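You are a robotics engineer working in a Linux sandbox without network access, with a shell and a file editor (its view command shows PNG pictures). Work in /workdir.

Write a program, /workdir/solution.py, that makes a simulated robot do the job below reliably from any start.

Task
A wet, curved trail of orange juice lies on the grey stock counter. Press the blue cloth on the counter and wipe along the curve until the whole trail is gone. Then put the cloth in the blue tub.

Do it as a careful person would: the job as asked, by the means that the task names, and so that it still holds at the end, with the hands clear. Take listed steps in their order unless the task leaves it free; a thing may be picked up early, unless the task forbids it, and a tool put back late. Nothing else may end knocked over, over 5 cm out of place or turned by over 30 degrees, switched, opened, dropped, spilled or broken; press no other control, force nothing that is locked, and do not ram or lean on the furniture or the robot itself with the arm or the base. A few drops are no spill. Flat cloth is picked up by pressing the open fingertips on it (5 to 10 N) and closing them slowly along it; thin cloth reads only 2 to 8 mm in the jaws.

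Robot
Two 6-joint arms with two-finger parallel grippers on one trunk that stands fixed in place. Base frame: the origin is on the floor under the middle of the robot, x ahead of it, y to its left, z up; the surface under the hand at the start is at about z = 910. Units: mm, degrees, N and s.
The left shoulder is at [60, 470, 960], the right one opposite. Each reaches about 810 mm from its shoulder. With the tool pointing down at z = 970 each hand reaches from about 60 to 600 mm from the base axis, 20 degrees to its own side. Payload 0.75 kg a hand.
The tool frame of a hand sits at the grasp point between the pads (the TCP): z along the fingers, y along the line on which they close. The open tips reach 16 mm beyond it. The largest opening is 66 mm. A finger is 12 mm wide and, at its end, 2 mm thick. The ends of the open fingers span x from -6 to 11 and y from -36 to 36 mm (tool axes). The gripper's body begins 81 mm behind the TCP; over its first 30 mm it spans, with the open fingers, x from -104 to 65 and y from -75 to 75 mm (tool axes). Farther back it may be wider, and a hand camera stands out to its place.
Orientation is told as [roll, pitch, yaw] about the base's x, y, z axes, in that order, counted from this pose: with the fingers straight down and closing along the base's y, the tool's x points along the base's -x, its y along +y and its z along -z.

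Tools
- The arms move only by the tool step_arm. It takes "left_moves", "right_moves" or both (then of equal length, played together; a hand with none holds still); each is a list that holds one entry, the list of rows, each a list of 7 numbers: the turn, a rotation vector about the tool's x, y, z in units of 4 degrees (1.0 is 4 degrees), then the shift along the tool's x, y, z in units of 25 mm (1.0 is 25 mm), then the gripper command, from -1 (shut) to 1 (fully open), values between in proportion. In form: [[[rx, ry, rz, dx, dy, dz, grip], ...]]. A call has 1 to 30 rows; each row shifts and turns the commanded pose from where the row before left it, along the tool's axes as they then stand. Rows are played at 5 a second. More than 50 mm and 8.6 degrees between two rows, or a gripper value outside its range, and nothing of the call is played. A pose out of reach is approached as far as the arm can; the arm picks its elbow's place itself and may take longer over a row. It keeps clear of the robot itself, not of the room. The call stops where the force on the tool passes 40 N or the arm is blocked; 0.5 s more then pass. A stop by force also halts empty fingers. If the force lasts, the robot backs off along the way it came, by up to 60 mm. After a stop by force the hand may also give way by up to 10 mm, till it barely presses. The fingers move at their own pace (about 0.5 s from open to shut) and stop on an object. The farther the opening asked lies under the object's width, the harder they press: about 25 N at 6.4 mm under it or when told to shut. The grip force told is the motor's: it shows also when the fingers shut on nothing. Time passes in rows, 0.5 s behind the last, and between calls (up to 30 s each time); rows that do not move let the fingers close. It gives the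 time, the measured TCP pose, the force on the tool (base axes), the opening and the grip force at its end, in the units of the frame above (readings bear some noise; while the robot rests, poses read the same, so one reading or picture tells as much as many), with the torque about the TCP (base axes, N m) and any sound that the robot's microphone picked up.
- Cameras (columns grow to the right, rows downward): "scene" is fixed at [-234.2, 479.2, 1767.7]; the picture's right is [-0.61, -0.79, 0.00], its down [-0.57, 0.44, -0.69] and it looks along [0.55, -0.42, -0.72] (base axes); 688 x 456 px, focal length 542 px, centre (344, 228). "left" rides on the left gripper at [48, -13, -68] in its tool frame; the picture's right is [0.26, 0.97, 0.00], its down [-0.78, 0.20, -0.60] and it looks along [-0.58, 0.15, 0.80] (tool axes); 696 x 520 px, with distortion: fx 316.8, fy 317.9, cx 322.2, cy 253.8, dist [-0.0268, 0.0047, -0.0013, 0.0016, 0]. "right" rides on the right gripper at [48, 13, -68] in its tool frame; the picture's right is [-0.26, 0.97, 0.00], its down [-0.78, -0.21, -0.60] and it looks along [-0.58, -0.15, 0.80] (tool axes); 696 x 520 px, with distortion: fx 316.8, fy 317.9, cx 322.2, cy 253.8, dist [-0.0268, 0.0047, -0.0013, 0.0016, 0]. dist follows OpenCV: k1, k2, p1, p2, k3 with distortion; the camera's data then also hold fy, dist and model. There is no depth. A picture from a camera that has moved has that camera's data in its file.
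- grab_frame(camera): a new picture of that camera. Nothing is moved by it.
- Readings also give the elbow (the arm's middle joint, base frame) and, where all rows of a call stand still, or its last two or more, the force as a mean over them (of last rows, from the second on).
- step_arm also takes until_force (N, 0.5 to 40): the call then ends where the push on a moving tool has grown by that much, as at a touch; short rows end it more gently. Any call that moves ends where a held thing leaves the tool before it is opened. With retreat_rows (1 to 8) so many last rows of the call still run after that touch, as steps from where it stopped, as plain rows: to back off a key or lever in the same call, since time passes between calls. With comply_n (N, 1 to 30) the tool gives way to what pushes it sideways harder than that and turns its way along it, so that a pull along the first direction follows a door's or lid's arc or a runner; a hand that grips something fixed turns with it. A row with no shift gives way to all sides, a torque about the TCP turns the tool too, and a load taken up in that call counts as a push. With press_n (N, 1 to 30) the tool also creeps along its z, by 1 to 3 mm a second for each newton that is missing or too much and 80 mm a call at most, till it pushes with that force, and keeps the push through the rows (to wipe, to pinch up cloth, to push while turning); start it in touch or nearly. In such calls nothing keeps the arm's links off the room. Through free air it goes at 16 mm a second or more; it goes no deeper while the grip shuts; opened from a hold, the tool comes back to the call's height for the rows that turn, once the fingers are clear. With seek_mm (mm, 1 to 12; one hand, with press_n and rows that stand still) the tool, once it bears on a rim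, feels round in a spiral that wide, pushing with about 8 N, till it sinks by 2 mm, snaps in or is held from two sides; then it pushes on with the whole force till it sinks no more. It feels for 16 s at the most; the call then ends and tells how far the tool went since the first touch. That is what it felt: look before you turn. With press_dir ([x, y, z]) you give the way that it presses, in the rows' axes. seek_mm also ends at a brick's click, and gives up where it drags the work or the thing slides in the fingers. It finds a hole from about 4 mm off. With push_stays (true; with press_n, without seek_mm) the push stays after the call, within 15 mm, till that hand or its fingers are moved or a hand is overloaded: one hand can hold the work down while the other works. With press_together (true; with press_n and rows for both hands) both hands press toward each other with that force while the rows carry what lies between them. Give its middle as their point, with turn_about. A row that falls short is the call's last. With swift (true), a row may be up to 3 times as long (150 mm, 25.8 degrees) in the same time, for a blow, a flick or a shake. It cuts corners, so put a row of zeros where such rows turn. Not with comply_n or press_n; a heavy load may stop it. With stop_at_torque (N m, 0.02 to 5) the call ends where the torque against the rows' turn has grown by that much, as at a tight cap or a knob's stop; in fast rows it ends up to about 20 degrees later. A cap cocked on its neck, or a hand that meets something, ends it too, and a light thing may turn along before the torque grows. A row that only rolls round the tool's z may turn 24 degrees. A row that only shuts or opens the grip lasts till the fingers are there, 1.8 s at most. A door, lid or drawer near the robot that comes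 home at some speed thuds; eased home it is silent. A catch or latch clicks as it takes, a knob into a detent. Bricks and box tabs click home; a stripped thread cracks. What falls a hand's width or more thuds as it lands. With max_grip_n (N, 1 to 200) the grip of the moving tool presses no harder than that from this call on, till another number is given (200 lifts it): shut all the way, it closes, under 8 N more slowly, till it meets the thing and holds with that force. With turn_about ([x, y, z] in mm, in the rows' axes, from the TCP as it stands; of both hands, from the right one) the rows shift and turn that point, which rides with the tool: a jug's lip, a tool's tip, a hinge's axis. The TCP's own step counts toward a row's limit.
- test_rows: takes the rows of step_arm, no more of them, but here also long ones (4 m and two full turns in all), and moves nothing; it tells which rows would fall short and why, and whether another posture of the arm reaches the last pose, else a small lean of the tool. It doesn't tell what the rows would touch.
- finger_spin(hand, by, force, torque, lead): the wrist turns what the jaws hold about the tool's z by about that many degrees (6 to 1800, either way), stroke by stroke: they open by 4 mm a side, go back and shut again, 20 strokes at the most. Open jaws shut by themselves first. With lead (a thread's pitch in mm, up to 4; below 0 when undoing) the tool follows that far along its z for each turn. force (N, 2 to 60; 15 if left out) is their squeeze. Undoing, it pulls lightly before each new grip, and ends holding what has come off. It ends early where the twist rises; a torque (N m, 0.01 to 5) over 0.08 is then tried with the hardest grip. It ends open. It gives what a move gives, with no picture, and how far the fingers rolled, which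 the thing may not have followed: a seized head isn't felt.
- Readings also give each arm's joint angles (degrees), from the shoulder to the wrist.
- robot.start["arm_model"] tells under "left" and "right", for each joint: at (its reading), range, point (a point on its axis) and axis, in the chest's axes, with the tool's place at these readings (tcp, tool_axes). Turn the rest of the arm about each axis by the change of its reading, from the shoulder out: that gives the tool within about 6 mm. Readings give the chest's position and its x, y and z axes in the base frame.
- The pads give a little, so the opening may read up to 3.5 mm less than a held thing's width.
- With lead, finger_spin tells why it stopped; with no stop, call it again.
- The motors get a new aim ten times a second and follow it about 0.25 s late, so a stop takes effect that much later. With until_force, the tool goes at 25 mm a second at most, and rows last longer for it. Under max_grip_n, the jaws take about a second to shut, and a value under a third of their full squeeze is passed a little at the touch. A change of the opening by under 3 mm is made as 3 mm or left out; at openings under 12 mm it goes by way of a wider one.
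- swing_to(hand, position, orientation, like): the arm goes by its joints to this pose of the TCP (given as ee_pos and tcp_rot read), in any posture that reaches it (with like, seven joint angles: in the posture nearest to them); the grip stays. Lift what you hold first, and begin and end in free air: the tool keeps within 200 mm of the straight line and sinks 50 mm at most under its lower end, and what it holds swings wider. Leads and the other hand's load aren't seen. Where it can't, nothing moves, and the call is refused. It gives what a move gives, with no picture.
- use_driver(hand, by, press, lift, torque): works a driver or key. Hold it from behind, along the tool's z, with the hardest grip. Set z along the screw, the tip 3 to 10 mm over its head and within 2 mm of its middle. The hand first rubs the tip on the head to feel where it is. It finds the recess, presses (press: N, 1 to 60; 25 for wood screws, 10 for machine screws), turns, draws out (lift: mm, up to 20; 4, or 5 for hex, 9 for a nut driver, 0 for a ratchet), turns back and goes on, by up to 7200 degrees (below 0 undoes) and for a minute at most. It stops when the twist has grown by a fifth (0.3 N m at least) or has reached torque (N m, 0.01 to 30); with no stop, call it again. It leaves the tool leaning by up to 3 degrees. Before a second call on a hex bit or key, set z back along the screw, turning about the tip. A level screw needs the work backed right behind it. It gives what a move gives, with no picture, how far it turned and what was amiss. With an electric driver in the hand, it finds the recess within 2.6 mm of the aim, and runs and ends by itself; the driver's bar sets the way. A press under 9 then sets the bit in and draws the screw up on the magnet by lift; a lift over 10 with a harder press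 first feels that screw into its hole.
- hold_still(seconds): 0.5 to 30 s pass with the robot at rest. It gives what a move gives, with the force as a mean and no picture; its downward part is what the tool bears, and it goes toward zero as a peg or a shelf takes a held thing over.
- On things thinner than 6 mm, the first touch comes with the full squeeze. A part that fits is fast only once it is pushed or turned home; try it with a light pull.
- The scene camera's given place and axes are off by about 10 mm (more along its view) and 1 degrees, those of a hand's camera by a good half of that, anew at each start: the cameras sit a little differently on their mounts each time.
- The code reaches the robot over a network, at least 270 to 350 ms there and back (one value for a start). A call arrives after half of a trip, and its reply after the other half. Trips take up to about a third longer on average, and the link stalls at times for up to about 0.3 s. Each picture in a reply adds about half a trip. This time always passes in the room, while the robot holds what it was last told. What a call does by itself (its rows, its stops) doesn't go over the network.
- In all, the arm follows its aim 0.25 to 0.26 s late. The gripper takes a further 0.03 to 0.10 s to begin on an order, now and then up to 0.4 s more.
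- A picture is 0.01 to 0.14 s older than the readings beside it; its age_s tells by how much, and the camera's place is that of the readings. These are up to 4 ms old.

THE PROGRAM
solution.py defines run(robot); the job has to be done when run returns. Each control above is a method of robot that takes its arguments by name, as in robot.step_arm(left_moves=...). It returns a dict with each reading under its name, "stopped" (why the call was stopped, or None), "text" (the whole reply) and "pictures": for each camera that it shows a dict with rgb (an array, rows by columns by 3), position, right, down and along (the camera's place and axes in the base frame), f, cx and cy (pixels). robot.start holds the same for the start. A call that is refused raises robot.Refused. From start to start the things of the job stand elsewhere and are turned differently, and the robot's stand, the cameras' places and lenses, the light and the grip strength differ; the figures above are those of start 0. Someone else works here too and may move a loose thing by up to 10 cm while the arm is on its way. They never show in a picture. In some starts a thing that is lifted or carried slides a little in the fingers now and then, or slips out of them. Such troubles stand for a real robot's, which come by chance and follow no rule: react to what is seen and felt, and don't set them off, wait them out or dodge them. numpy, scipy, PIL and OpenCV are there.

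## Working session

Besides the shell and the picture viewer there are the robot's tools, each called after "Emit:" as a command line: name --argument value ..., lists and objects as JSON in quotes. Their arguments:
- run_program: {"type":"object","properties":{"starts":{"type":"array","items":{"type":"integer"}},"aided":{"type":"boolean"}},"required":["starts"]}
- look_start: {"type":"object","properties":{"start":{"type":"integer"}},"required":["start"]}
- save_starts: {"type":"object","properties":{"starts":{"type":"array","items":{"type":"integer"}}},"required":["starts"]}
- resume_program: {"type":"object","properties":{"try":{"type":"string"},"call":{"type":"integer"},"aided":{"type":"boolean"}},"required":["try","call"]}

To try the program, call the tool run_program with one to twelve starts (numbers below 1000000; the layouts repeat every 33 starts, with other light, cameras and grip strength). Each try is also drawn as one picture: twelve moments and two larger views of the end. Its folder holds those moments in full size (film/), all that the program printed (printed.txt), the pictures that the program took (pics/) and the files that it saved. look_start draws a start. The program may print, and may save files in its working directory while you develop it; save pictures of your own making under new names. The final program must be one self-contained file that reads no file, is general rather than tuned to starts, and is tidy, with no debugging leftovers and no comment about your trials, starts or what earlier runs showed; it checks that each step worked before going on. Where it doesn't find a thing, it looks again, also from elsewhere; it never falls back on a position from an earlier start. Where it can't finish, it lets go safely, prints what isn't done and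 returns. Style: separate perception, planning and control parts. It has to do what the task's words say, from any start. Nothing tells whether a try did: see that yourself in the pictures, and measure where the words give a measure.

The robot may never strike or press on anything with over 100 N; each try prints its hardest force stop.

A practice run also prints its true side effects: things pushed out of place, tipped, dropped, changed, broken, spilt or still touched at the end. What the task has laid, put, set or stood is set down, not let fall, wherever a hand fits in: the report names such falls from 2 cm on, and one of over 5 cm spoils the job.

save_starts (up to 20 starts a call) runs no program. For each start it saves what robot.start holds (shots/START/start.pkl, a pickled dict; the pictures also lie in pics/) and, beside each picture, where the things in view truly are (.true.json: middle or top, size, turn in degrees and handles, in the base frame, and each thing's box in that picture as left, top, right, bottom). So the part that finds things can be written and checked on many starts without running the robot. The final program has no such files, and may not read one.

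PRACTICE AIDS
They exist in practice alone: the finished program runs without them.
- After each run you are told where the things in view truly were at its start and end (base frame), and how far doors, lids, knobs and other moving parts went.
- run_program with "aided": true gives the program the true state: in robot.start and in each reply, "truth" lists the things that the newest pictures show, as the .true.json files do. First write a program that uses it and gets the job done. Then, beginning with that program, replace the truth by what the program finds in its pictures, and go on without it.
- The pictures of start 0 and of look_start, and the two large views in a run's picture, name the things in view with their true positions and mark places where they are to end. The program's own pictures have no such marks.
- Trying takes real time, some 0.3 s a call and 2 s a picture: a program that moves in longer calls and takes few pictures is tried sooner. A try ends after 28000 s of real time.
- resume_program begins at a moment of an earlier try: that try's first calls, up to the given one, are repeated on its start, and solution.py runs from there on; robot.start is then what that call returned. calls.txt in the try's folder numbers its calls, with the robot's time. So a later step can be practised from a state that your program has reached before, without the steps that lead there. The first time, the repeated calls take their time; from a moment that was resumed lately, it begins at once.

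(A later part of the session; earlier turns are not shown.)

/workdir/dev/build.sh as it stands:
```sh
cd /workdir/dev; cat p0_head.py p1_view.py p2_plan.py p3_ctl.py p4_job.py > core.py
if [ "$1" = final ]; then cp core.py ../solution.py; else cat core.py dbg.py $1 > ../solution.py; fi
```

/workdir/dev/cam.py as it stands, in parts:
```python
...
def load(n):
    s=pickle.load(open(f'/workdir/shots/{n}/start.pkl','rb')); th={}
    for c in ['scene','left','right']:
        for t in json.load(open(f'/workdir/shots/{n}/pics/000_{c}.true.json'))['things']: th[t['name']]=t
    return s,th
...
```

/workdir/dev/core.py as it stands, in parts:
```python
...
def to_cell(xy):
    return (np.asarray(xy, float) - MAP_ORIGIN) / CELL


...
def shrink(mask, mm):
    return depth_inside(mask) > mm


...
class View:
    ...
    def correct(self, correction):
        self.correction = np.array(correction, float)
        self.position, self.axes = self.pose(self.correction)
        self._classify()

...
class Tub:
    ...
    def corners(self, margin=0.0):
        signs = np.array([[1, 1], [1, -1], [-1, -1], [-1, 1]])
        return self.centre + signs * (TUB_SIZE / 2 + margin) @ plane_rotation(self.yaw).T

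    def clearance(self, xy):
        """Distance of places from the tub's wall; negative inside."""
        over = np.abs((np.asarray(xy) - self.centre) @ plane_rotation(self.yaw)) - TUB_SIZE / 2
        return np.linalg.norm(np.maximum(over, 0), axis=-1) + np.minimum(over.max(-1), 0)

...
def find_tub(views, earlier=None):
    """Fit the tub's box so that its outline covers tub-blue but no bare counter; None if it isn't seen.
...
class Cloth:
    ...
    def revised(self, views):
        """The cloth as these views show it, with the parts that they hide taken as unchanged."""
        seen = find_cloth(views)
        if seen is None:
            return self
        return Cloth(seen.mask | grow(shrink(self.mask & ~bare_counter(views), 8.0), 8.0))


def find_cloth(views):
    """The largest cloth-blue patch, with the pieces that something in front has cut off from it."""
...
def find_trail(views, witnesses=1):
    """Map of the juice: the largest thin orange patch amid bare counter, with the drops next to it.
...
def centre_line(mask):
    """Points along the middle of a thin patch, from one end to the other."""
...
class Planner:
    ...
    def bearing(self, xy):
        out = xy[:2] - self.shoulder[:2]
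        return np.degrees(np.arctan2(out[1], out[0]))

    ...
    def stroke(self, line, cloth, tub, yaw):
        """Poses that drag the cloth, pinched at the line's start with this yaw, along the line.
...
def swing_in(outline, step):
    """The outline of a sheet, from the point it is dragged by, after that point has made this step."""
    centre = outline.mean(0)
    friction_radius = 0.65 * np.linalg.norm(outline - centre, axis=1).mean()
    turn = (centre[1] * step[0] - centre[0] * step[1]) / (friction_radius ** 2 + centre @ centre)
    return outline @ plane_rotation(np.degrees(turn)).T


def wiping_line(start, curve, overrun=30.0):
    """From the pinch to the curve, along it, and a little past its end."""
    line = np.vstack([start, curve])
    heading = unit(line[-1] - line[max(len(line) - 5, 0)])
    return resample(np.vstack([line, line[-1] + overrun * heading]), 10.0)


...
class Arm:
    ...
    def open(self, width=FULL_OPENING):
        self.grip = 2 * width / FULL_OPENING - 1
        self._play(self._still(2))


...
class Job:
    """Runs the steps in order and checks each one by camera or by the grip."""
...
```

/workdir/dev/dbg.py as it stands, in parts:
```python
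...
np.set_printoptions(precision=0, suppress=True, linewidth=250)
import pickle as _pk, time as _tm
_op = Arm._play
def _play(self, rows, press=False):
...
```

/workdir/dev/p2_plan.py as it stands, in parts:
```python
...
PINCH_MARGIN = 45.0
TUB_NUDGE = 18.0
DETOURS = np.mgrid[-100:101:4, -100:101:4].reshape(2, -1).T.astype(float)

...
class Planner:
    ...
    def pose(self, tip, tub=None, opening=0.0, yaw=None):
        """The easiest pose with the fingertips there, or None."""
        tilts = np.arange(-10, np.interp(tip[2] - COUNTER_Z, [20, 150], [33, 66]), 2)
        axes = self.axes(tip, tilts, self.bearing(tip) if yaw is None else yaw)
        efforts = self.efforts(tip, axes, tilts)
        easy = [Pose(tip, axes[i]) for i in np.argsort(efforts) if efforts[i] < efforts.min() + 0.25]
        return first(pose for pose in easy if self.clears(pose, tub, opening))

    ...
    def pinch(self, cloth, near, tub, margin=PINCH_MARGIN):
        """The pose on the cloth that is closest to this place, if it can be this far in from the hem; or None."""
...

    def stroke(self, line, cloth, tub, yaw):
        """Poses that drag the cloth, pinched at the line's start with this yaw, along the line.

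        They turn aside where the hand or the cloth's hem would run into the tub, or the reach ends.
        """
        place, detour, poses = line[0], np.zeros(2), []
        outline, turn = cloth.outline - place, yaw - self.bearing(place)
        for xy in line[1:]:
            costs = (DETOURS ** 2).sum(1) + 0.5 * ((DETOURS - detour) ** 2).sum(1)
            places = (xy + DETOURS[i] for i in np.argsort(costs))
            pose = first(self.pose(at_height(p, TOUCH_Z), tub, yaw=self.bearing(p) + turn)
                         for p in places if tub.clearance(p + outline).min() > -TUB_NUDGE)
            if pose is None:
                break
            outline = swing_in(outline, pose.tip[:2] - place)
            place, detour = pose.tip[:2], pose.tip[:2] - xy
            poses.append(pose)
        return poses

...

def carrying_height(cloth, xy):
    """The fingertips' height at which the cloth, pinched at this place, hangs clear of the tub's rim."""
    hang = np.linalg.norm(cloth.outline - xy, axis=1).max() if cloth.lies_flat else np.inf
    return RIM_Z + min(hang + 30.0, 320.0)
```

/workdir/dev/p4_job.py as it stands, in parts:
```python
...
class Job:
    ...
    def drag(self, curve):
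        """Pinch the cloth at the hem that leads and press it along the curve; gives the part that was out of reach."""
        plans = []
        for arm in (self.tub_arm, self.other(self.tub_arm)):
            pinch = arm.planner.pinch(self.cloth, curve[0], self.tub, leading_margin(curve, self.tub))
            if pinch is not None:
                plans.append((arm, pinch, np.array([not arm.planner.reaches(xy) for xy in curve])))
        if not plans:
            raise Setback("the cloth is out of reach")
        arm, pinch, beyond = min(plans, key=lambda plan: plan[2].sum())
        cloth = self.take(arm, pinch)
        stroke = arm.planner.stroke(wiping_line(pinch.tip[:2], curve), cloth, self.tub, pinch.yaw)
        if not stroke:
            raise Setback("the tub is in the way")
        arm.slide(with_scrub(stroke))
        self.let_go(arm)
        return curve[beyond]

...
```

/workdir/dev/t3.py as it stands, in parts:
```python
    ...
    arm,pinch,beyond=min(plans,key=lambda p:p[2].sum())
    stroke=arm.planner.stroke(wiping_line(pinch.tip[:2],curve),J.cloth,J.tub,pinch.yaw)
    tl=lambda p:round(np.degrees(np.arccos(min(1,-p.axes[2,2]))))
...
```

View /workdir/pics/m0.png

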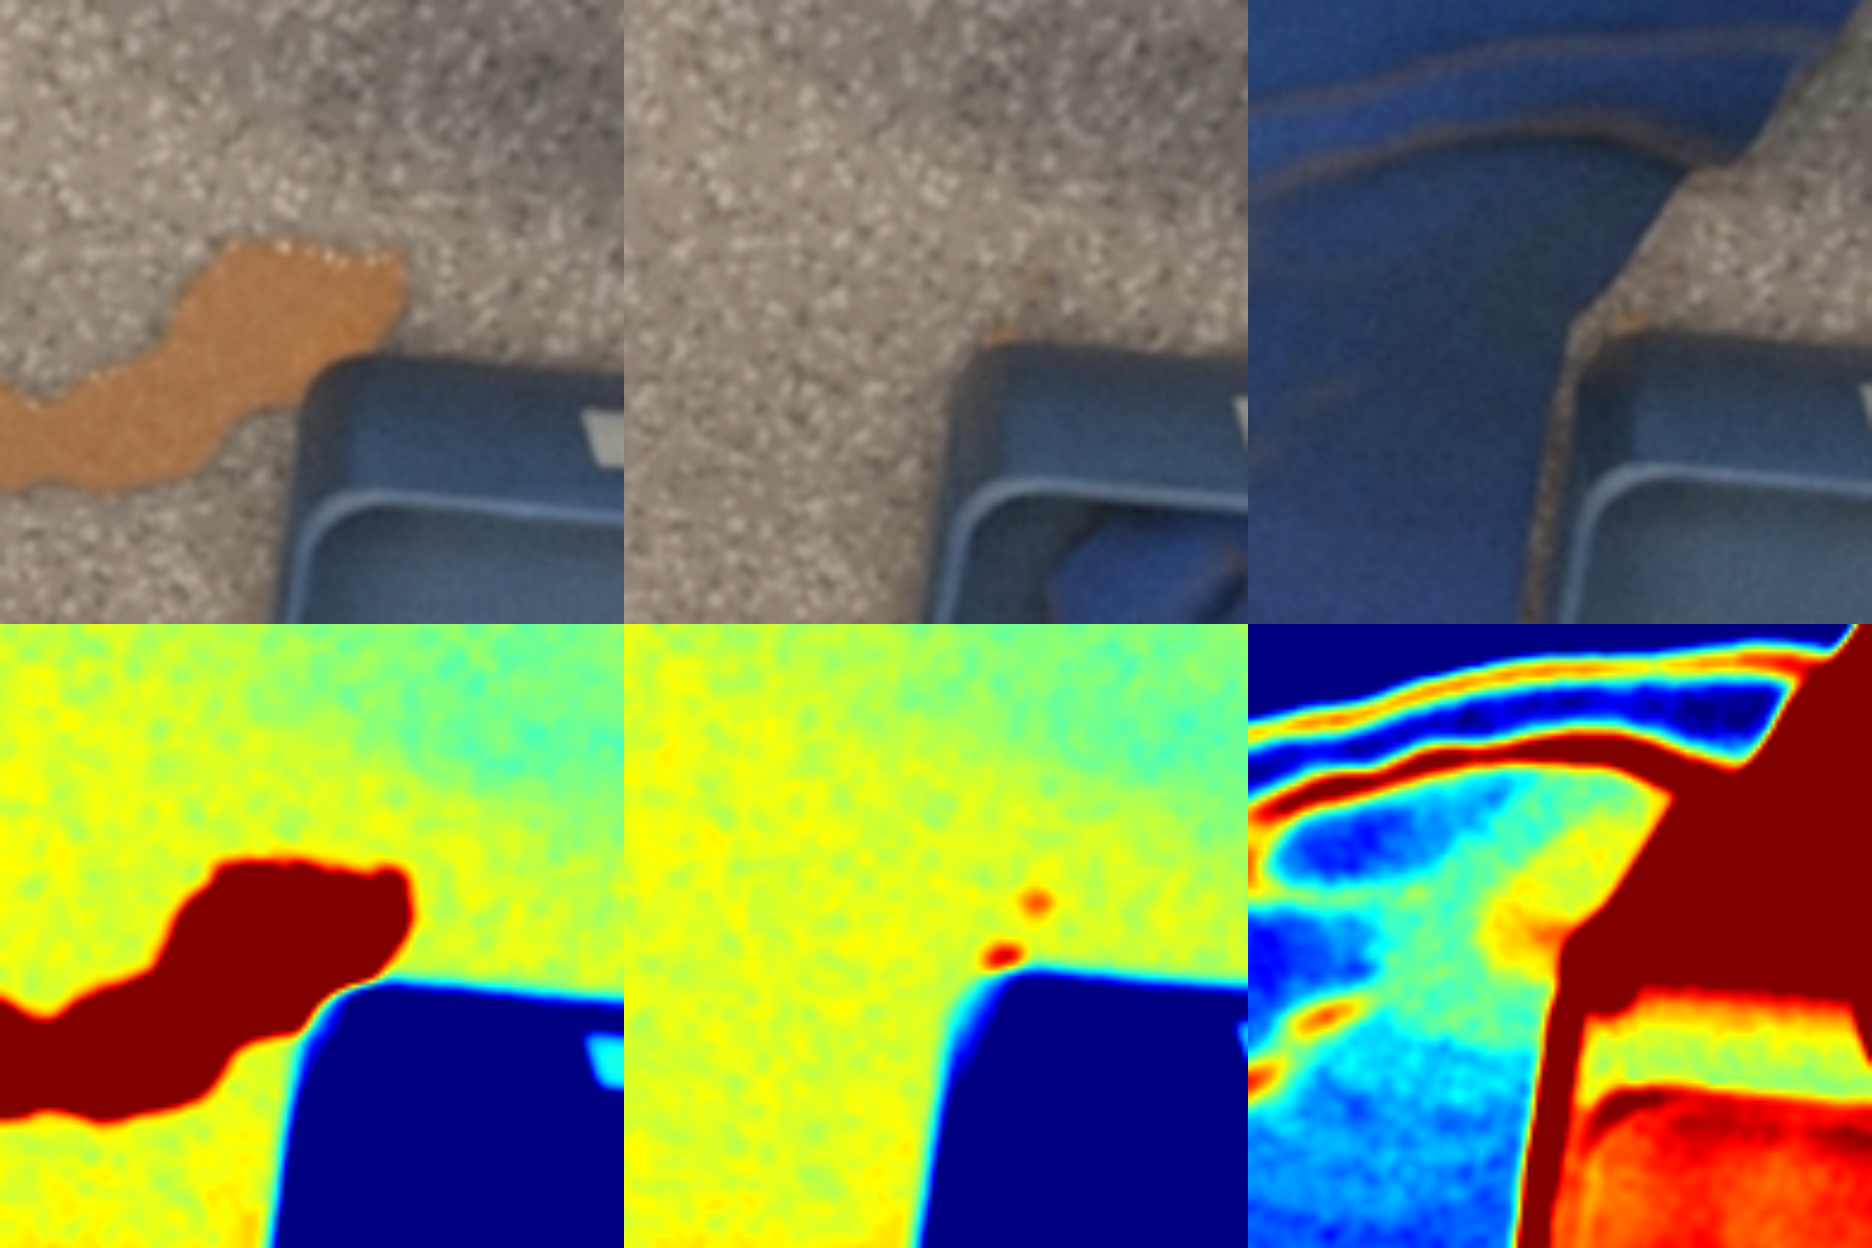

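```bash
cd /workdir/dev; cat > t6.py <<'E'
from core import *
import core,cam,sv
np.set_printoptions(precision=0, suppress=True, linewidth=200)
class Rb:
    def grab_frame(self,camera): return self.start
s,th=cam.load(5); rb=Rb(); rb.start=s; J=Job(rb); P=J.arms['left'].planner
d='../runs/010_start5'
V=[sv.lv(d,n) for n in (4,5,6,7)]; S=sv.lv(d,10); E=[sv.lv(d,n) for n in (13,14)]
for v in (V[0],V[2]): v.correct(S.correction)
tub=find_tub(V); cl=find_cloth(V).revised([S]); tr=find_trail(V,2); curve=centre_line(tr); curve=curve if curve[0,1]<curve[-1,1] else curve[::-1]
ims=[]
for nud in (18,28,38,100):
    core.TUB_NUDGE=nud
    p0=np.array([352.,-40]); st=P.stroke(wiping_line(p0,curve),cl,tub,P.bearing(p0))
    print(nud,[tuple(p.tip[:2].round().astype(int).tolist()) for p in st[-16:]])
    o=(E[1].top if nud==18 else S.top if nud==28 else V[3].top).copy().astype('u1'); o[tr&~shrink(tr,2)]=(255,128,0)
    o=cv2.resize(o,None,fx=3,fy=3)
    c=lambda P:np.round(to_cell(P)[:,::-1]*3+1).astype('i4')
    ol=cl.outline-p0; pl=p0; cv2.polylines(o,[c(ol+pl)],True,(255,255,0))
    for p in st: ol=swing_in(ol,p.tip[:2]-pl); pl=p.tip[:2]
    cv2.polylines(o,[c(ol+pl)],True,(0,255,255)); cv2.polylines(o,[c(tub.corners())],True,(255,0,0)); cv2.polylines(o,[c(np.array([p.tip[:2] for p in st]))],False,(0,255,0))
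    ims.append(o[90:720,720:1600])
cv2.imwrite('../pics/m0.png',np.vstack([np.hstack(ims[i:i+2]) for i in range(0,4,2)])[...,::-1])
E
python3 t6.py
```

```text
18 [(394, 126), (396, 136), (395, 138), (385, 143), (381, 148), (372, 152), (365, 156), (358, 158), (357, 159), (361, 160), (350, 159), (347, 158), (313, 169), (305, 168), (298, 166), (290, 164)]
28 [(394, 126), (396, 136), (395, 146), (393, 155), (385, 160), (384, 160), (377, 164), (370, 162), (373, 163), (361, 160), (350, 159), (347, 158), (305, 181), (305, 180), (306, 178), (306, 176)]
38 [(394, 126), (396, 136), (395, 146), (393, 155), (389, 164), (384, 164), (377, 164), (370, 162), (373, 163), (361, 160), (350, 159), (347, 158), (305, 181), (293, 192), (294, 190), (294, 188)]
100 [(394, 126), (396, 136), (395, 146), (393, 155), (389, 164), (384, 164), (377, 164), (370, 162), (373, 163), (361, 160), (350, 159), (347, 158), (305, 181), (293, 204), (290, 218), (286, 232)]
```

View /workdir/pics/m0.png

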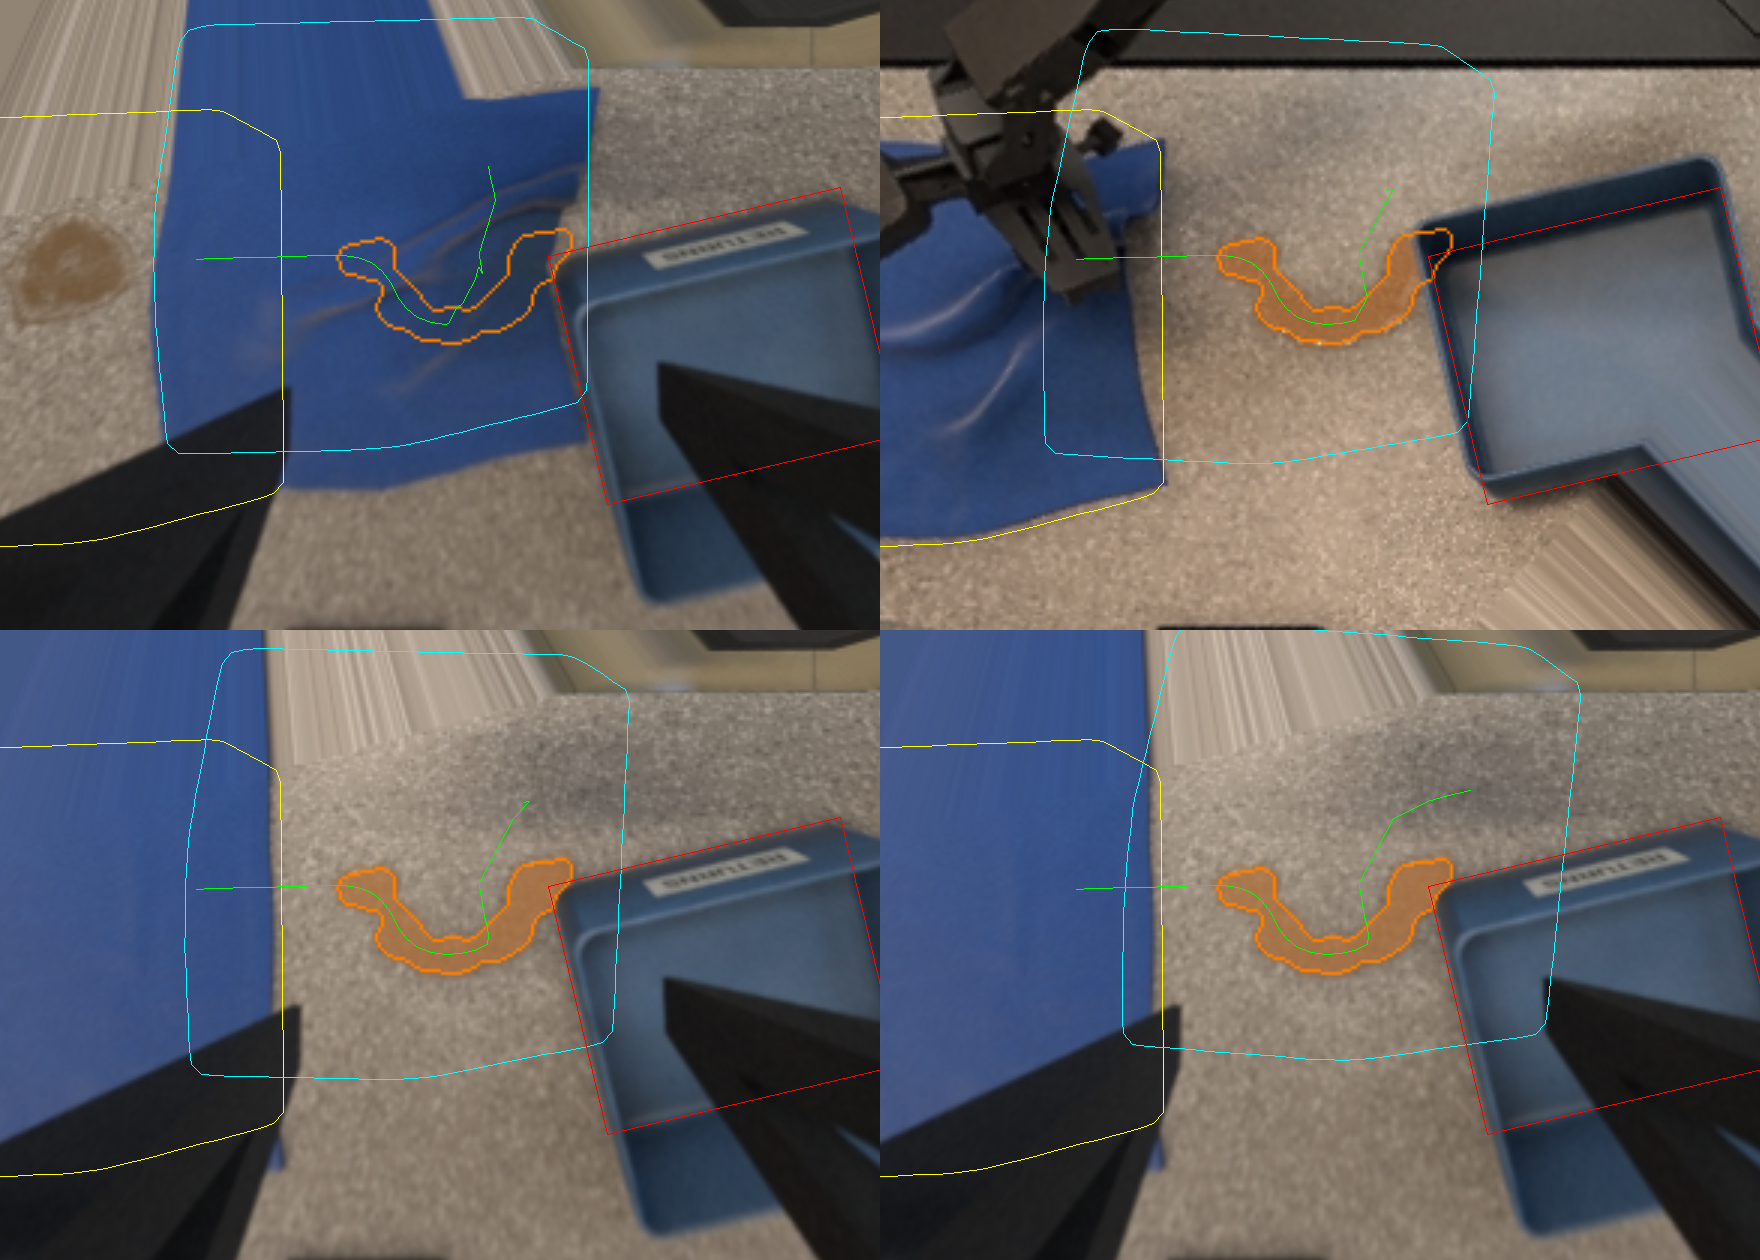

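```bash
cd /workdir/dev; python3 - <<'E'
s=open('p2_plan.py').read()
def rep(a,b):
    global s
    assert s.count(a)==1,(s.count(a),a); s=s.replace(a,b)
rep("TUB_NUDGE = 18.0\n","")
rep('''    def stroke(self, line, cloth, tub, yaw):
        """Poses that drag the cloth, pinched at the line's start with this yaw, along the line.

        They turn aside where the hand or the cloth's hem would run into the tub, or the reach ends.
        """
        place, detour, poses = line[0], np.zeros(2), []
        outline, turn = cloth.outline - place, yaw - self.bearing(place)
        for xy in line[1:]:
''','''    def stroke(self, pinch, cloth, curve, tub):
        """Poses that drag the pinched cloth to the curve and along it.

        They turn aside where the hand or the cloth's hem would run into the tub, or the reach ends.
        """
        place, detour, poses = pinch.tip[:2], np.zeros(2), []
        outline, turn = cloth.outline - place, pinch.yaw - self.bearing(place)
        slack = hem_slack(curve, tub)
        for xy in wiping_line(place, curve)[1:]:
''')
rep("tub.clearance(p + outline).min() > -TUB_NUDGE)","tub.clearance(p + outline).min() > -slack)")
rep('''            outline = swing_in(outline, pose.tip[:2] - place)
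            place, detour = pose.tip[:2], pose.tip[:2] - xy
            poses.append(pose)
''','''            if np.linalg.norm(pose.tip[:2] - place) > 6:
                outline = swing_in(outline, pose.tip[:2] - place)
                place, detour = pose.tip[:2], pose.tip[:2] - xy
                poses.append(pose)
''')
rep('''def carrying_height(''','''def hem_slack(curve, tub):
    """How far the planned outline may overlap the tub: the real hem lags, and has to reach juice at the tub's foot."""
    return np.clip(42.0 - tub.clearance(curve).min(), 16.0, 35.0)


def carrying_height(''')
open('p2_plan.py','w').write(s)
s=open('p4_job.py').read()
rep("arm.planner.stroke(wiping_line(pinch.tip[:2], curve), cloth, self.tub, pinch.yaw)","arm.planner.stroke(pinch, cloth, curve, self.tub)")
open('p4_job.py','w').write(s)
s=open('t3.py').read()
rep("stroke(wiping_line(pinch.tip[:2],curve),J.cloth,J.tub,pinch.yaw)","stroke(pinch,J.cloth,curve,J.tub)")
open('t3.py','w').write(s)
s=open('dbg.py').read()
rep("import pickle as _pk, time as _tm\n","""import pickle as _pk, builtins as _bi
def print(*a):
    with open('log.txt', 'a') as f: _bi.print(*a, file=f)
    if not str(a[0]).startswith((' ', '#')): _bi.print(*a)
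""")
open('dbg.py','w').write(s)
E
sh build.sh; python3 t3.py | sed -n '1p;6p;15p;19p'
```

```text
0 4936.0 [ 8. -1.] tub err [ 3. 12.] left [368. -72. 914.] 28 0 [328. 185. 914.] [26, 12, 2, 0, 0, 0] gap 163 [398. 440. 942.] 0 0.7 0.0
5 5156.0 [1. 2.] tub err [-1.  2.] left [360. -32. 914.] 18 0 [294. 192. 914.] [16, 2, 0, 0, 6] gap -6 [409. 323. 942.] 0 0.6 0.6
14 4816.0 [ 6. -5.] tub err [ 6. -3.] left [352. -32. 914.] 16 0 [331. 224. 914.] [14, 2, 0, 0, 0, 0] gap 48 [473. 348. 942.] 0 0.7 0.0
18 4596.0 [-5.  6.] tub err [-0.  3.] right [ 392. -168.  914.] 0 0 [375.  90. 914.] [0, 0, 8, 22, 26, 32] gap 220 [525. 399. 942.] 0 0.6 0.1
```

Emit:
run_program --starts '[38,47,39,50,49,41,43,40,34,35,37,42]'

```text
start 38: the program ran to its end; ended at 114 s after 49 calls; force stops 0; side effects: none; picture: runs/011_start38/film.png
truly, at the start (base frame, mm): microfibre cloth middle [401.0, -121.0, 913.0], its own corners [[248.0, 20.0, 913.0], [260.0, -264.0, 913.0], [546.0, -257.0, 913.0], [534.0, 27.0, 915.0]], 100% lying open; returns tub middle [410.0, 321.0, 945.0], turned -77.0 degrees; measuring jug middle [640.0, -180.0, 982.0], turned 110.0 degrees
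truly, at the end (base frame, mm): microfibre cloth middle [397.0, 316.0, 938.0], its own corners [[314.0, 390.0, 978.0], [375.0, 282.0, 919.0], [443.0, 272.0, 917.0], [403.0, 354.0, 916.0]], 25% lying open; returns tub middle [410.0, 321.0, 945.0], turned -77.0 degrees; lid middle [680.0, -400.0, 1149.0], turned -100.0 degrees; cleaner bottle middle [680.0, -400.0, 1034.0], turned -100.0 degrees
truly, parts that move: top stock counter drawer slides from 0 (shut) to 475 (open) mm: 0 at the start, 0 to 0 on the way, 0 at the end; stapler arm turns from 0 (shut) to 9 (open) degrees: -0 at the start, -0 to -0 on the way, -0 at the end; left stock counter cupboard door turns from 0 (shut) to 94 (open) degrees: 0 at the start, 0 to 0 on the way, 0 at the end; light switch rocker turns from -7 (shut) to 7 (open) degrees: 7 at the start, 7 to 7 on the way, 7 at the end
Done: the trail is gone and the cloth is in the tub.

start 47: the program ran to its end; ended at 106 s after 49 calls; force stops 0; side effects: none; picture: runs/011_start47/film.png
truly, at the start (base frame, mm): microfibre cloth middle [401.0, -121.0, 913.0], its own corners [[248.0, 20.0, 913.0], [260.0, -264.0, 913.0], [546.0, -257.0, 913.0], [534.0, 27.0, 915.0]], 100% lying open; returns tub middle [467.0, 351.0, 945.0], turned -77.0 degrees; lid middle [680.0, -400.0, 1149.0], turned -100.0 degrees; cleaner bottle middle [680.0, -400.0, 1034.0], turned -100.0 degrees; ink pad middle [670.0, 80.0, 918.0], turned -90.0 degrees
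truly, at the end (base frame, mm): microfibre cloth middle [476.0, 366.0, 939.0], its own corners [[383.0, 367.0, 917.0], [455.0, 332.0, 920.0], [506.0, 312.0, 917.0], [465.0, 421.0, 916.0]], 25% lying open; returns tub middle [467.0, 351.0, 945.0], turned -77.0 degrees; lid middle [680.0, -400.0, 1149.0], turned -100.0 degrees; cleaner bottle middle [680.0, -400.0, 1034.0], turned -100.0 degrees; ink pad middle [670.0, 80.0, 918.0], turned -90.0 degrees
truly, parts that move: stapler arm turns from 0 (shut) to 9 (open) degrees: -0 at the start, -0 to -0 on the way, -0 at the end
Done: the trail is gone and the cloth is in the tub.

start 39: the program ran to its end; ended at 106 s after 49 calls; force stops 0; side effects: none; picture: runs/011_start39/film.png
truly, at the start (base frame, mm): microfibre cloth middle [401.0, -121.0, 913.0], its own corners [[248.0, 20.0, 913.0], [260.0, -264.0, 913.0], [546.0, -257.0, 913.0], [534.0, 27.0, 915.0]], 100% lying open; returns tub middle [429.0, 370.0, 945.0], turned -121.0 degrees; measuring jug middle [640.0, -180.0, 982.0], turned 110.0 degrees
truly, at the end (base frame, mm): microfibre cloth middle [424.0, 355.0, 940.0], its own corners [[355.0, 380.0, 917.0], [421.0, 337.0, 917.0], [445.0, 307.0, 917.0], [426.0, 368.0, 918.0]], 23% lying open; returns tub middle [429.0, 370.0, 945.0], turned -121.0 degrees; lid middle [680.0, -400.0, 1149.0], turned -100.0 degrees; cleaner bottle middle [680.0, -400.0, 1034.0], turned -100.0 degrees
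truly, parts that move: top stock counter drawer slides from 0 (shut) to 475 (open) mm: 0 at the start, 0 to 0 on the way, 0 at the end; stapler arm turns from 0 (shut) to 9 (open) degrees: -0 at the start, -0 to -0 on the way, -0 at the end
Done: the trail is gone and the cloth is in the tub.

start 50: the program ran to its end; ended at 109 s after 49 calls; force stops 0; side effects: none; picture: runs/011_start50/film.png
truly, at the start (base frame, mm): microfibre cloth middle [401.0, -171.0, 913.0], its own corners [[248.0, -30.0, 913.0], [260.0, -314.0, 913.0], [546.0, -307.0, 913.0], [534.0, -23.0, 915.0]], 100% lying open; returns tub middle [472.0, 316.0, 945.0], turned 83.0 degrees; measuring jug middle [640.0, -230.0, 982.0], turned 110.0 degrees
truly, at the end (base frame, mm): microfibre cloth middle [472.0, 314.0, 939.0], its own corners [[394.0, 326.0, 919.0], [474.0, 298.0, 917.0], [517.0, 280.0, 917.0], [489.0, 408.0, 930.0]], 23% lying open; returns tub middle [472.0, 316.0, 945.0], turned 83.0 degrees; lid middle [680.0, -450.0, 1149.0], turned -100.0 degrees; cleaner bottle middle [680.0, -450.0, 1034.0], turned -100.0 degrees
truly, parts that move: stapler arm turns from 0 (shut) to 9 (open) degrees: -0 at the start, -0 to -0 on the way, -0 at the end; top stock counter drawer slides from 0 (shut) to 475 (open) mm: 0 at the start, 0 to 0 on the way, 0 at the end; left stock counter cupboard door turns from 0 (shut) to 94 (open) degrees: 0 at the start, 0 to 0 on the way, 0 at the end
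Done: the trail is gone and the cloth is in the tub.

start 49: the program ran to its end; ended at 104 s after 49 calls; force stops 0; side effects: none; picture: runs/011_start49/film.png
truly, at the start (base frame, mm): microfibre cloth middle [401.0, -121.0, 913.0], its own corners [[248.0, 20.0, 913.0], [260.0, -264.0, 913.0], [546.0, -257.0, 913.0], [534.0, 27.0, 915.0]], 100% lying open; returns tub middle [371.0, 387.0, 945.0], turned -101.0 degrees; lid middle [680.0, -400.0, 1149.0], turned -100.0 degrees; cleaner bottle middle [680.0, -400.0, 1034.0], turned -100.0 degrees; ink pad middle [670.0, 80.0, 918.0], turned -90.0 degrees
truly, at the end (base frame, mm): microfibre cloth middle [382.0, 393.0, 938.0], its own corners [[332.0, 382.0, 917.0], [399.0, 376.0, 917.0], [432.0, 359.0, 917.0], [347.0, 442.0, 918.0]], 24% lying open; returns tub middle [371.0, 387.0, 945.0], turned -101.0 degrees; lid middle [680.0, -400.0, 1149.0], turned -100.0 degrees; cleaner bottle middle [680.0, -400.0, 1034.0], turned -100.0 degrees; ink pad middle [670.0, 80.0, 918.0], turned -90.0 degrees
truly, parts that move: top stock counter drawer slides from 0 (shut) to 475 (open) mm: 0 at the start, 0 to 0 on the way, 0 at the end; stapler arm turns from 0 (shut) to 9 (open) degrees: -0 at the start, -0 to -0 on the way, -0 at the end; left stock counter cupboard door turns from 0 (shut) to 94 (open) degrees: 0 at the start, 0 to 0 on the way, 0 at the end; second stock counter drawer slides from 0 (shut) to 475 (open) mm: 0 at the start, 0 to 0 on the way, 0 at the end; light switch rocker turns from -7 (shut) to 7 (open) degrees: 7 at the start, 7 to 7 on the way, 7 at the end
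Done: the trail is gone and the cloth is in the tub.

start 41: the program ran to its end; ended at 106 s after 49 calls; force stops 0; side effects: none; picture: runs/011_start41/film.png
truly, at the start (base frame, mm): microfibre cloth middle [401.0, -121.0, 913.0], its own corners [[248.0, 20.0, 913.0], [260.0, -264.0, 913.0], [546.0, -257.0, 913.0], [534.0, 27.0, 915.0]], 100% lying open; returns tub middle [414.0, 418.0, 945.0], turned 33.0 degrees; lid middle [680.0, -400.0, 1149.0], turned -100.0 degrees; cleaner bottle middle [680.0, -400.0, 1034.0], turned -100.0 degrees; ink pad middle [670.0, 80.0, 918.0], turned -90.0 degrees
truly, at the end (base frame, mm): microfibre cloth middle [405.0, 412.0, 940.0], its own corners [[323.0, 407.0, 919.0], [418.0, 388.0, 917.0], [463.0, 356.0, 917.0], [403.0, 447.0, 918.0]], 20% lying open; returns tub middle [414.0, 418.0, 945.0], turned 33.0 degrees; lid middle [680.0, -400.0, 1149.0], turned -100.0 degrees; cleaner bottle middle [680.0, -400.0, 1034.0], turned -100.0 degrees
truly, parts that move: top stock counter drawer slides from 0 (shut) to 475 (open) mm: 0 at the start, 0 to 0 on the way, 0 at the end; stapler arm turns from 0 (shut) to 9 (open) degrees: -0 at the start, -0 to -0 on the way, -0 at the end; left stock counter cupboard door turns from 0 (shut) to 94 (open) degrees: 0 at the start, 0 to 0 on the way, 0 at the end; second stock counter drawer slides from 0 (shut) to 475 (open) mm: 0 at the start, 0 to 0 on the way, 0 at the end; light switch rocker turns from -7 (shut) to 7 (open) degrees: 7 at the start, 7 to 7 on the way, 7 at the end
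Done: the trail is gone and the cloth is in the tub.

start 43: the program ran to its end; ended at 117 s after 50 calls; force stops 0; side effects: none; picture: runs/011_start43/film.png
truly, at the start (base frame, mm): microfibre cloth middle [401.0, -171.0, 913.0], its own corners [[248.0, -30.0, 913.0], [260.0, -314.0, 913.0], [546.0, -307.0, 913.0], [534.0, -23.0, 915.0]], 100% lying open; returns tub middle [353.0, 393.0, 945.0], turned -40.0 degrees; measuring jug middle [640.0, -230.0, 982.0], turned 110.0 degrees; tape dispenser middle [670.0, 250.0, 946.0], turned -96.0 degrees; ink pad middle [670.0, 30.0, 918.0], turned -90.0 degrees
truly, at the end (base frame, mm): microfibre cloth middle [348.0, 393.0, 938.0], its own corners [[291.0, 394.0, 919.0], [342.0, 366.0, 920.0], [397.0, 340.0, 917.0], [338.0, 443.0, 917.0]], 24% lying open; returns tub middle [353.0, 393.0, 945.0], turned -40.0 degrees; lid middle [680.0, -450.0, 1149.0], turned -100.0 degrees; cleaner bottle middle [680.0, -450.0, 1034.0], turned -100.0 degrees
truly, parts that move: stapler arm turns from 0 (shut) to 9 (open) degrees: -0 at the start, -0 to -0 on the way, -0 at the end; left stock counter cupboard door turns from 0 (shut) to 94 (open) degrees: 0 at the start, 0 to 0 on the way, 0 at the end; top stock counter drawer slides from 0 (shut) to 475 (open) mm: 0 at the start, 0 to 0 on the way, 0 at the end
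Done: the trail is gone and the cloth is in the tub.

start 40: the program ran to its end; ended at 115 s after 49 calls; force stops 0; side effects: none; picture: runs/011_start40/film.png
truly, at the start (base frame, mm): microfibre cloth middle [451.0, -121.0, 913.0], its own corners [[298.0, 20.0, 913.0], [310.0, -264.0, 913.0], [596.0, -257.0, 913.0], [584.0, 27.0, 915.0]], 100% lying open; returns tub middle [476.0, 526.0, 945.0], turned 141.0 degrees; lid middle [730.0, -400.0, 1149.0], turned -100.0 degrees
truly, at the end (base frame, mm): microfibre cloth middle [467.0, 529.0, 939.0], its own corners [[375.0, 507.0, 919.0], [476.0, 532.0, 916.0], [513.0, 550.0, 917.0], [461.0, 610.0, 919.0]], 23% lying open; returns tub middle [476.0, 526.0, 945.0], turned 141.0 degrees; lid middle [730.0, -400.0, 1149.0], turned -100.0 degrees
truly, parts that move: stapler arm turns from 0 (shut) to 9 (open) degrees: -0 at the start, -0 to -0 on the way, -0 at the end; top stock counter drawer slides from 0 (shut) to 475 (open) mm: 0 at the start, 0 to 0 on the way, 0 at the end; left stock counter cupboard door turns from 0 (shut) to 94 (open) degrees: 0 at the start, 0 to 0 on the way, 0 at the end; second stock counter drawer slides from 0 (shut) to 475 (open) mm: 0 at the start, 0 to 0 on the way, 0 at the end; light switch rocker turns from -7 (shut) to 7 (open) degrees: 7 at the start, 7 to 7 on the way, 7 at the end
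Done: the trail is gone and the cloth is in the tub.

start 34: the program ran to its end; ended at 105 s after 48 calls; force stops 0; side effects: none; picture: runs/011_start34/film.png
truly, at the start (base frame, mm): microfibre cloth middle [401.0, -121.0, 913.0], its own corners [[248.0, 20.0, 913.0], [260.0, -264.0, 913.0], [546.0, -257.0, 913.0], [534.0, 27.0, 915.0]], 100% lying open; returns tub middle [349.0, 563.0, 945.0], turned 171.0 degrees; lid middle [680.0, -400.0, 1149.0], turned -100.0 degrees; cleaner bottle middle [680.0, -400.0, 1034.0], turned -100.0 degrees
truly, at the end (base frame, mm): microfibre cloth middle [340.0, 568.0, 937.0], its own corners [[265.0, 530.0, 917.0], [353.0, 527.0, 921.0], [415.0, 554.0, 917.0], [326.0, 619.0, 917.0]], 26% lying open; returns tub middle [349.0, 563.0, 945.0], turned 171.0 degrees; lid middle [680.0, -400.0, 1149.0], turned -100.0 degrees; cleaner bottle middle [680.0, -400.0, 1034.0], turned -100.0 degrees; ink pad middle [670.0, 80.0, 918.0], turned -90.0 degrees
truly, parts that move: stapler arm turns from 0 (shut) to 9 (open) degrees: -0 at the start, -0 to -0 on the way, -0 at the end; top stock counter drawer slides from 0 (shut) to 475 (open) mm: 0 at the start, 0 to 0 on the way, 0 at the end; left stock counter cupboard door turns from 0 (shut) to 94 (open) degrees: 0 at the start, 0 to 0 on the way, 0 at the end; second stock counter drawer slides from 0 (shut) to 475 (open) mm: 0 at the start, 0 to 0 on the way, 0 at the end
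Done: the trail is gone and the cloth is in the tub.

start 35: the program ran to its end; ended at 98 s after 48 calls; force stops 0; side effects: none; picture: runs/011_start35/film.png
truly, at the start (base frame, mm): microfibre cloth middle [401.0, -121.0, 913.0], its own corners [[248.0, 20.0, 913.0], [260.0, -264.0, 913.0], [546.0, -257.0, 913.0], [534.0, 27.0, 915.0]], 100% lying open; returns tub middle [346.0, 513.0, 945.0], turned 101.0 degrees; lid middle [680.0, -400.0, 1149.0], turned -100.0 degrees; cleaner bottle middle [680.0, -400.0, 1034.0], turned -100.0 degrees
truly, at the end (base frame, mm): microfibre cloth middle [357.0, 511.0, 940.0], its own corners [[316.0, 442.0, 920.0], [375.0, 508.0, 919.0], [366.0, 589.0, 917.0], [360.0, 576.0, 917.0]], 21% lying open; returns tub middle [346.0, 513.0, 945.0], turned 101.0 degrees; lid middle [680.0, -400.0, 1149.0], turned -100.0 degrees; cleaner bottle middle [680.0, -400.0, 1034.0], turned -100.0 degrees; ink pad middle [670.0, 80.0, 918.0], turned -90.0 degrees
truly, parts that move: top stock counter drawer slides from 0 (shut) to 475 (open) mm: 0 at the start, 0 to 0 on the way, 0 at the end; stapler arm turns from 0 (shut) to 9 (open) degrees: -0 at the start, -0 to -0 on the way, -0 at the end; left stock counter cupboard door turns from 0 (shut) to 94 (open) degrees: 0 at the start, 0 to 0 on the way, 0 at the end; second stock counter drawer slides from 0 (shut) to 475 (open) mm: 0 at the start, 0 to 0 on the way, 0 at the end
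Done: the trail is gone and the cloth is in the tub.

start 37: the program ran to its end; ended at 108 s after 49 calls; force stops 0; side effects: none; picture: runs/011_start37/film.png
truly, at the start (base frame, mm): microfibre cloth middle [401.0, -121.0, 913.0], its own corners [[248.0, 20.0, 913.0], [260.0, -264.0, 913.0], [546.0, -257.0, 913.0], [534.0, 27.0, 915.0]], 100% lying open; returns tub middle [477.0, 430.0, 945.0], turned 167.0 degrees; measuring jug middle [640.0, -180.0, 982.0], turned 110.0 degrees
truly, at the end (base frame, mm): microfibre cloth middle [479.0, 421.0, 941.0], its own corners [[384.0, 441.0, 917.0], [478.0, 398.0, 917.0], [539.0, 397.0, 917.0], [467.0, 439.0, 916.0]], 22% lying open; returns tub middle [477.0, 430.0, 945.0], turned 167.0 degrees; lid middle [680.0, -400.0, 1149.0], turned -100.0 degrees; cleaner bottle middle [680.0, -400.0, 1034.0], turned -100.0 degrees; ink pad middle [670.0, 80.0, 918.0], turned -90.0 degrees
truly, parts that move: stapler arm turns from 0 (shut) to 9 (open) degrees: -0 at the start, -0 to -0 on the way, -0 at the end; light switch rocker turns from -7 (shut) to 7 (open) degrees: 7 at the start, 7 to 7 on the way, 7 at the end; left stock counter cupboard door turns from 0 (shut) to 94 (open) degrees: 0 at the start, 0 to 0 on the way, 0 at the end
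Done: the trail is gone and the cloth is in the tub.

start 42: the program ran to its end; ended at 96 s after 48 calls; force stops 0; side effects: none; picture: runs/011_start42/film.png
truly, at the start (base frame, mm): microfibre cloth middle [401.0, -121.0, 913.0], its own corners [[248.0, 20.0, 913.0], [260.0, -264.0, 913.0], [546.0, -257.0, 913.0], [534.0, 27.0, 915.0]], 100% lying open; returns tub middle [503.0, 499.0, 945.0], turned -13.0 degrees; lid middle [680.0, -400.0, 1149.0], turned -100.0 degrees; cleaner bottle middle [680.0, -400.0, 1034.0], turned -100.0 degrees; ink pad middle [670.0, 80.0, 918.0], turned -90.0 degrees
truly, at the end (base frame, mm): microfibre cloth middle [500.0, 497.0, 941.0], its own corners [[437.0, 474.0, 917.0], [504.0, 498.0, 917.0], [553.0, 443.0, 917.0], [507.0, 518.0, 917.0]], 20% lying open; returns tub middle [503.0, 499.0, 945.0], turned -13.0 degrees; lid middle [680.0, -400.0, 1149.0], turned -100.0 degrees; cleaner bottle middle [680.0, -400.0, 1034.0], turned -100.0 degrees; ink pad middle [670.0, 80.0, 918.0], turned -90.0 degrees
truly, parts that move: stapler arm turns from 0 (shut) to 9 (open) degrees: -0 at the start, -0 to -0 on the way, -0 at the end; top stock counter drawer slides from 0 (shut) to 475 (open) mm: 0 at the start, 0 to 0 on the way, 0 at the end; light switch rocker turns from -7 (shut) to 7 (open) degrees: 7 at the start, 7 to 7 on the way, 7 at the end; left stock counter cupboard door turns from 0 (shut) to 94 (open) degrees: 0 at the start, 0 to 0 on the way, 0 at the end; second stock counter drawer slides from 0 (shut) to 475 (open) mm: 0 at the start, 0 to 0 on the way, 0 at the end
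Done: the trail is gone and the cloth is in the tub.
```

```bash
cd /workdir; ls; ls dev; ls runs | tail -30; wc -l dev/p*.py
```

```text
dev
pics
runs
shots
solution.py
start0
build.sh
cam.py
core.py
dbg.py
e1.py
e2.py
e3.py
e4.py
end.py
lib0.py
old1
oo.py
p0_head.py
p1_view.py
p2_plan.py
p3_ctl.py
p4_job.py
sheet.py
sv.py
t1.py
t2.py
t3.py
t4.py
t5.py
t6.py
v1.py
v2.py
v3.py
002_start0
003_start3
004_start3
004_start5
005_start5
006_start5
007_start5
008_start5
009_start5
010_start0
010_start11
010_start18
010_start5
011_start34
011_start35
011_start37
011_start38
011_start39
011_start40
011_start41
011_start42
011_start43
011_start47
011_start49
011_start50
   50 dev/p0_head.py
  411 dev/p1_view.py
  194 dev/p2_plan.py
  122 dev/p3_ctl.py
  269 dev/p4_job.py
 1046 total
```

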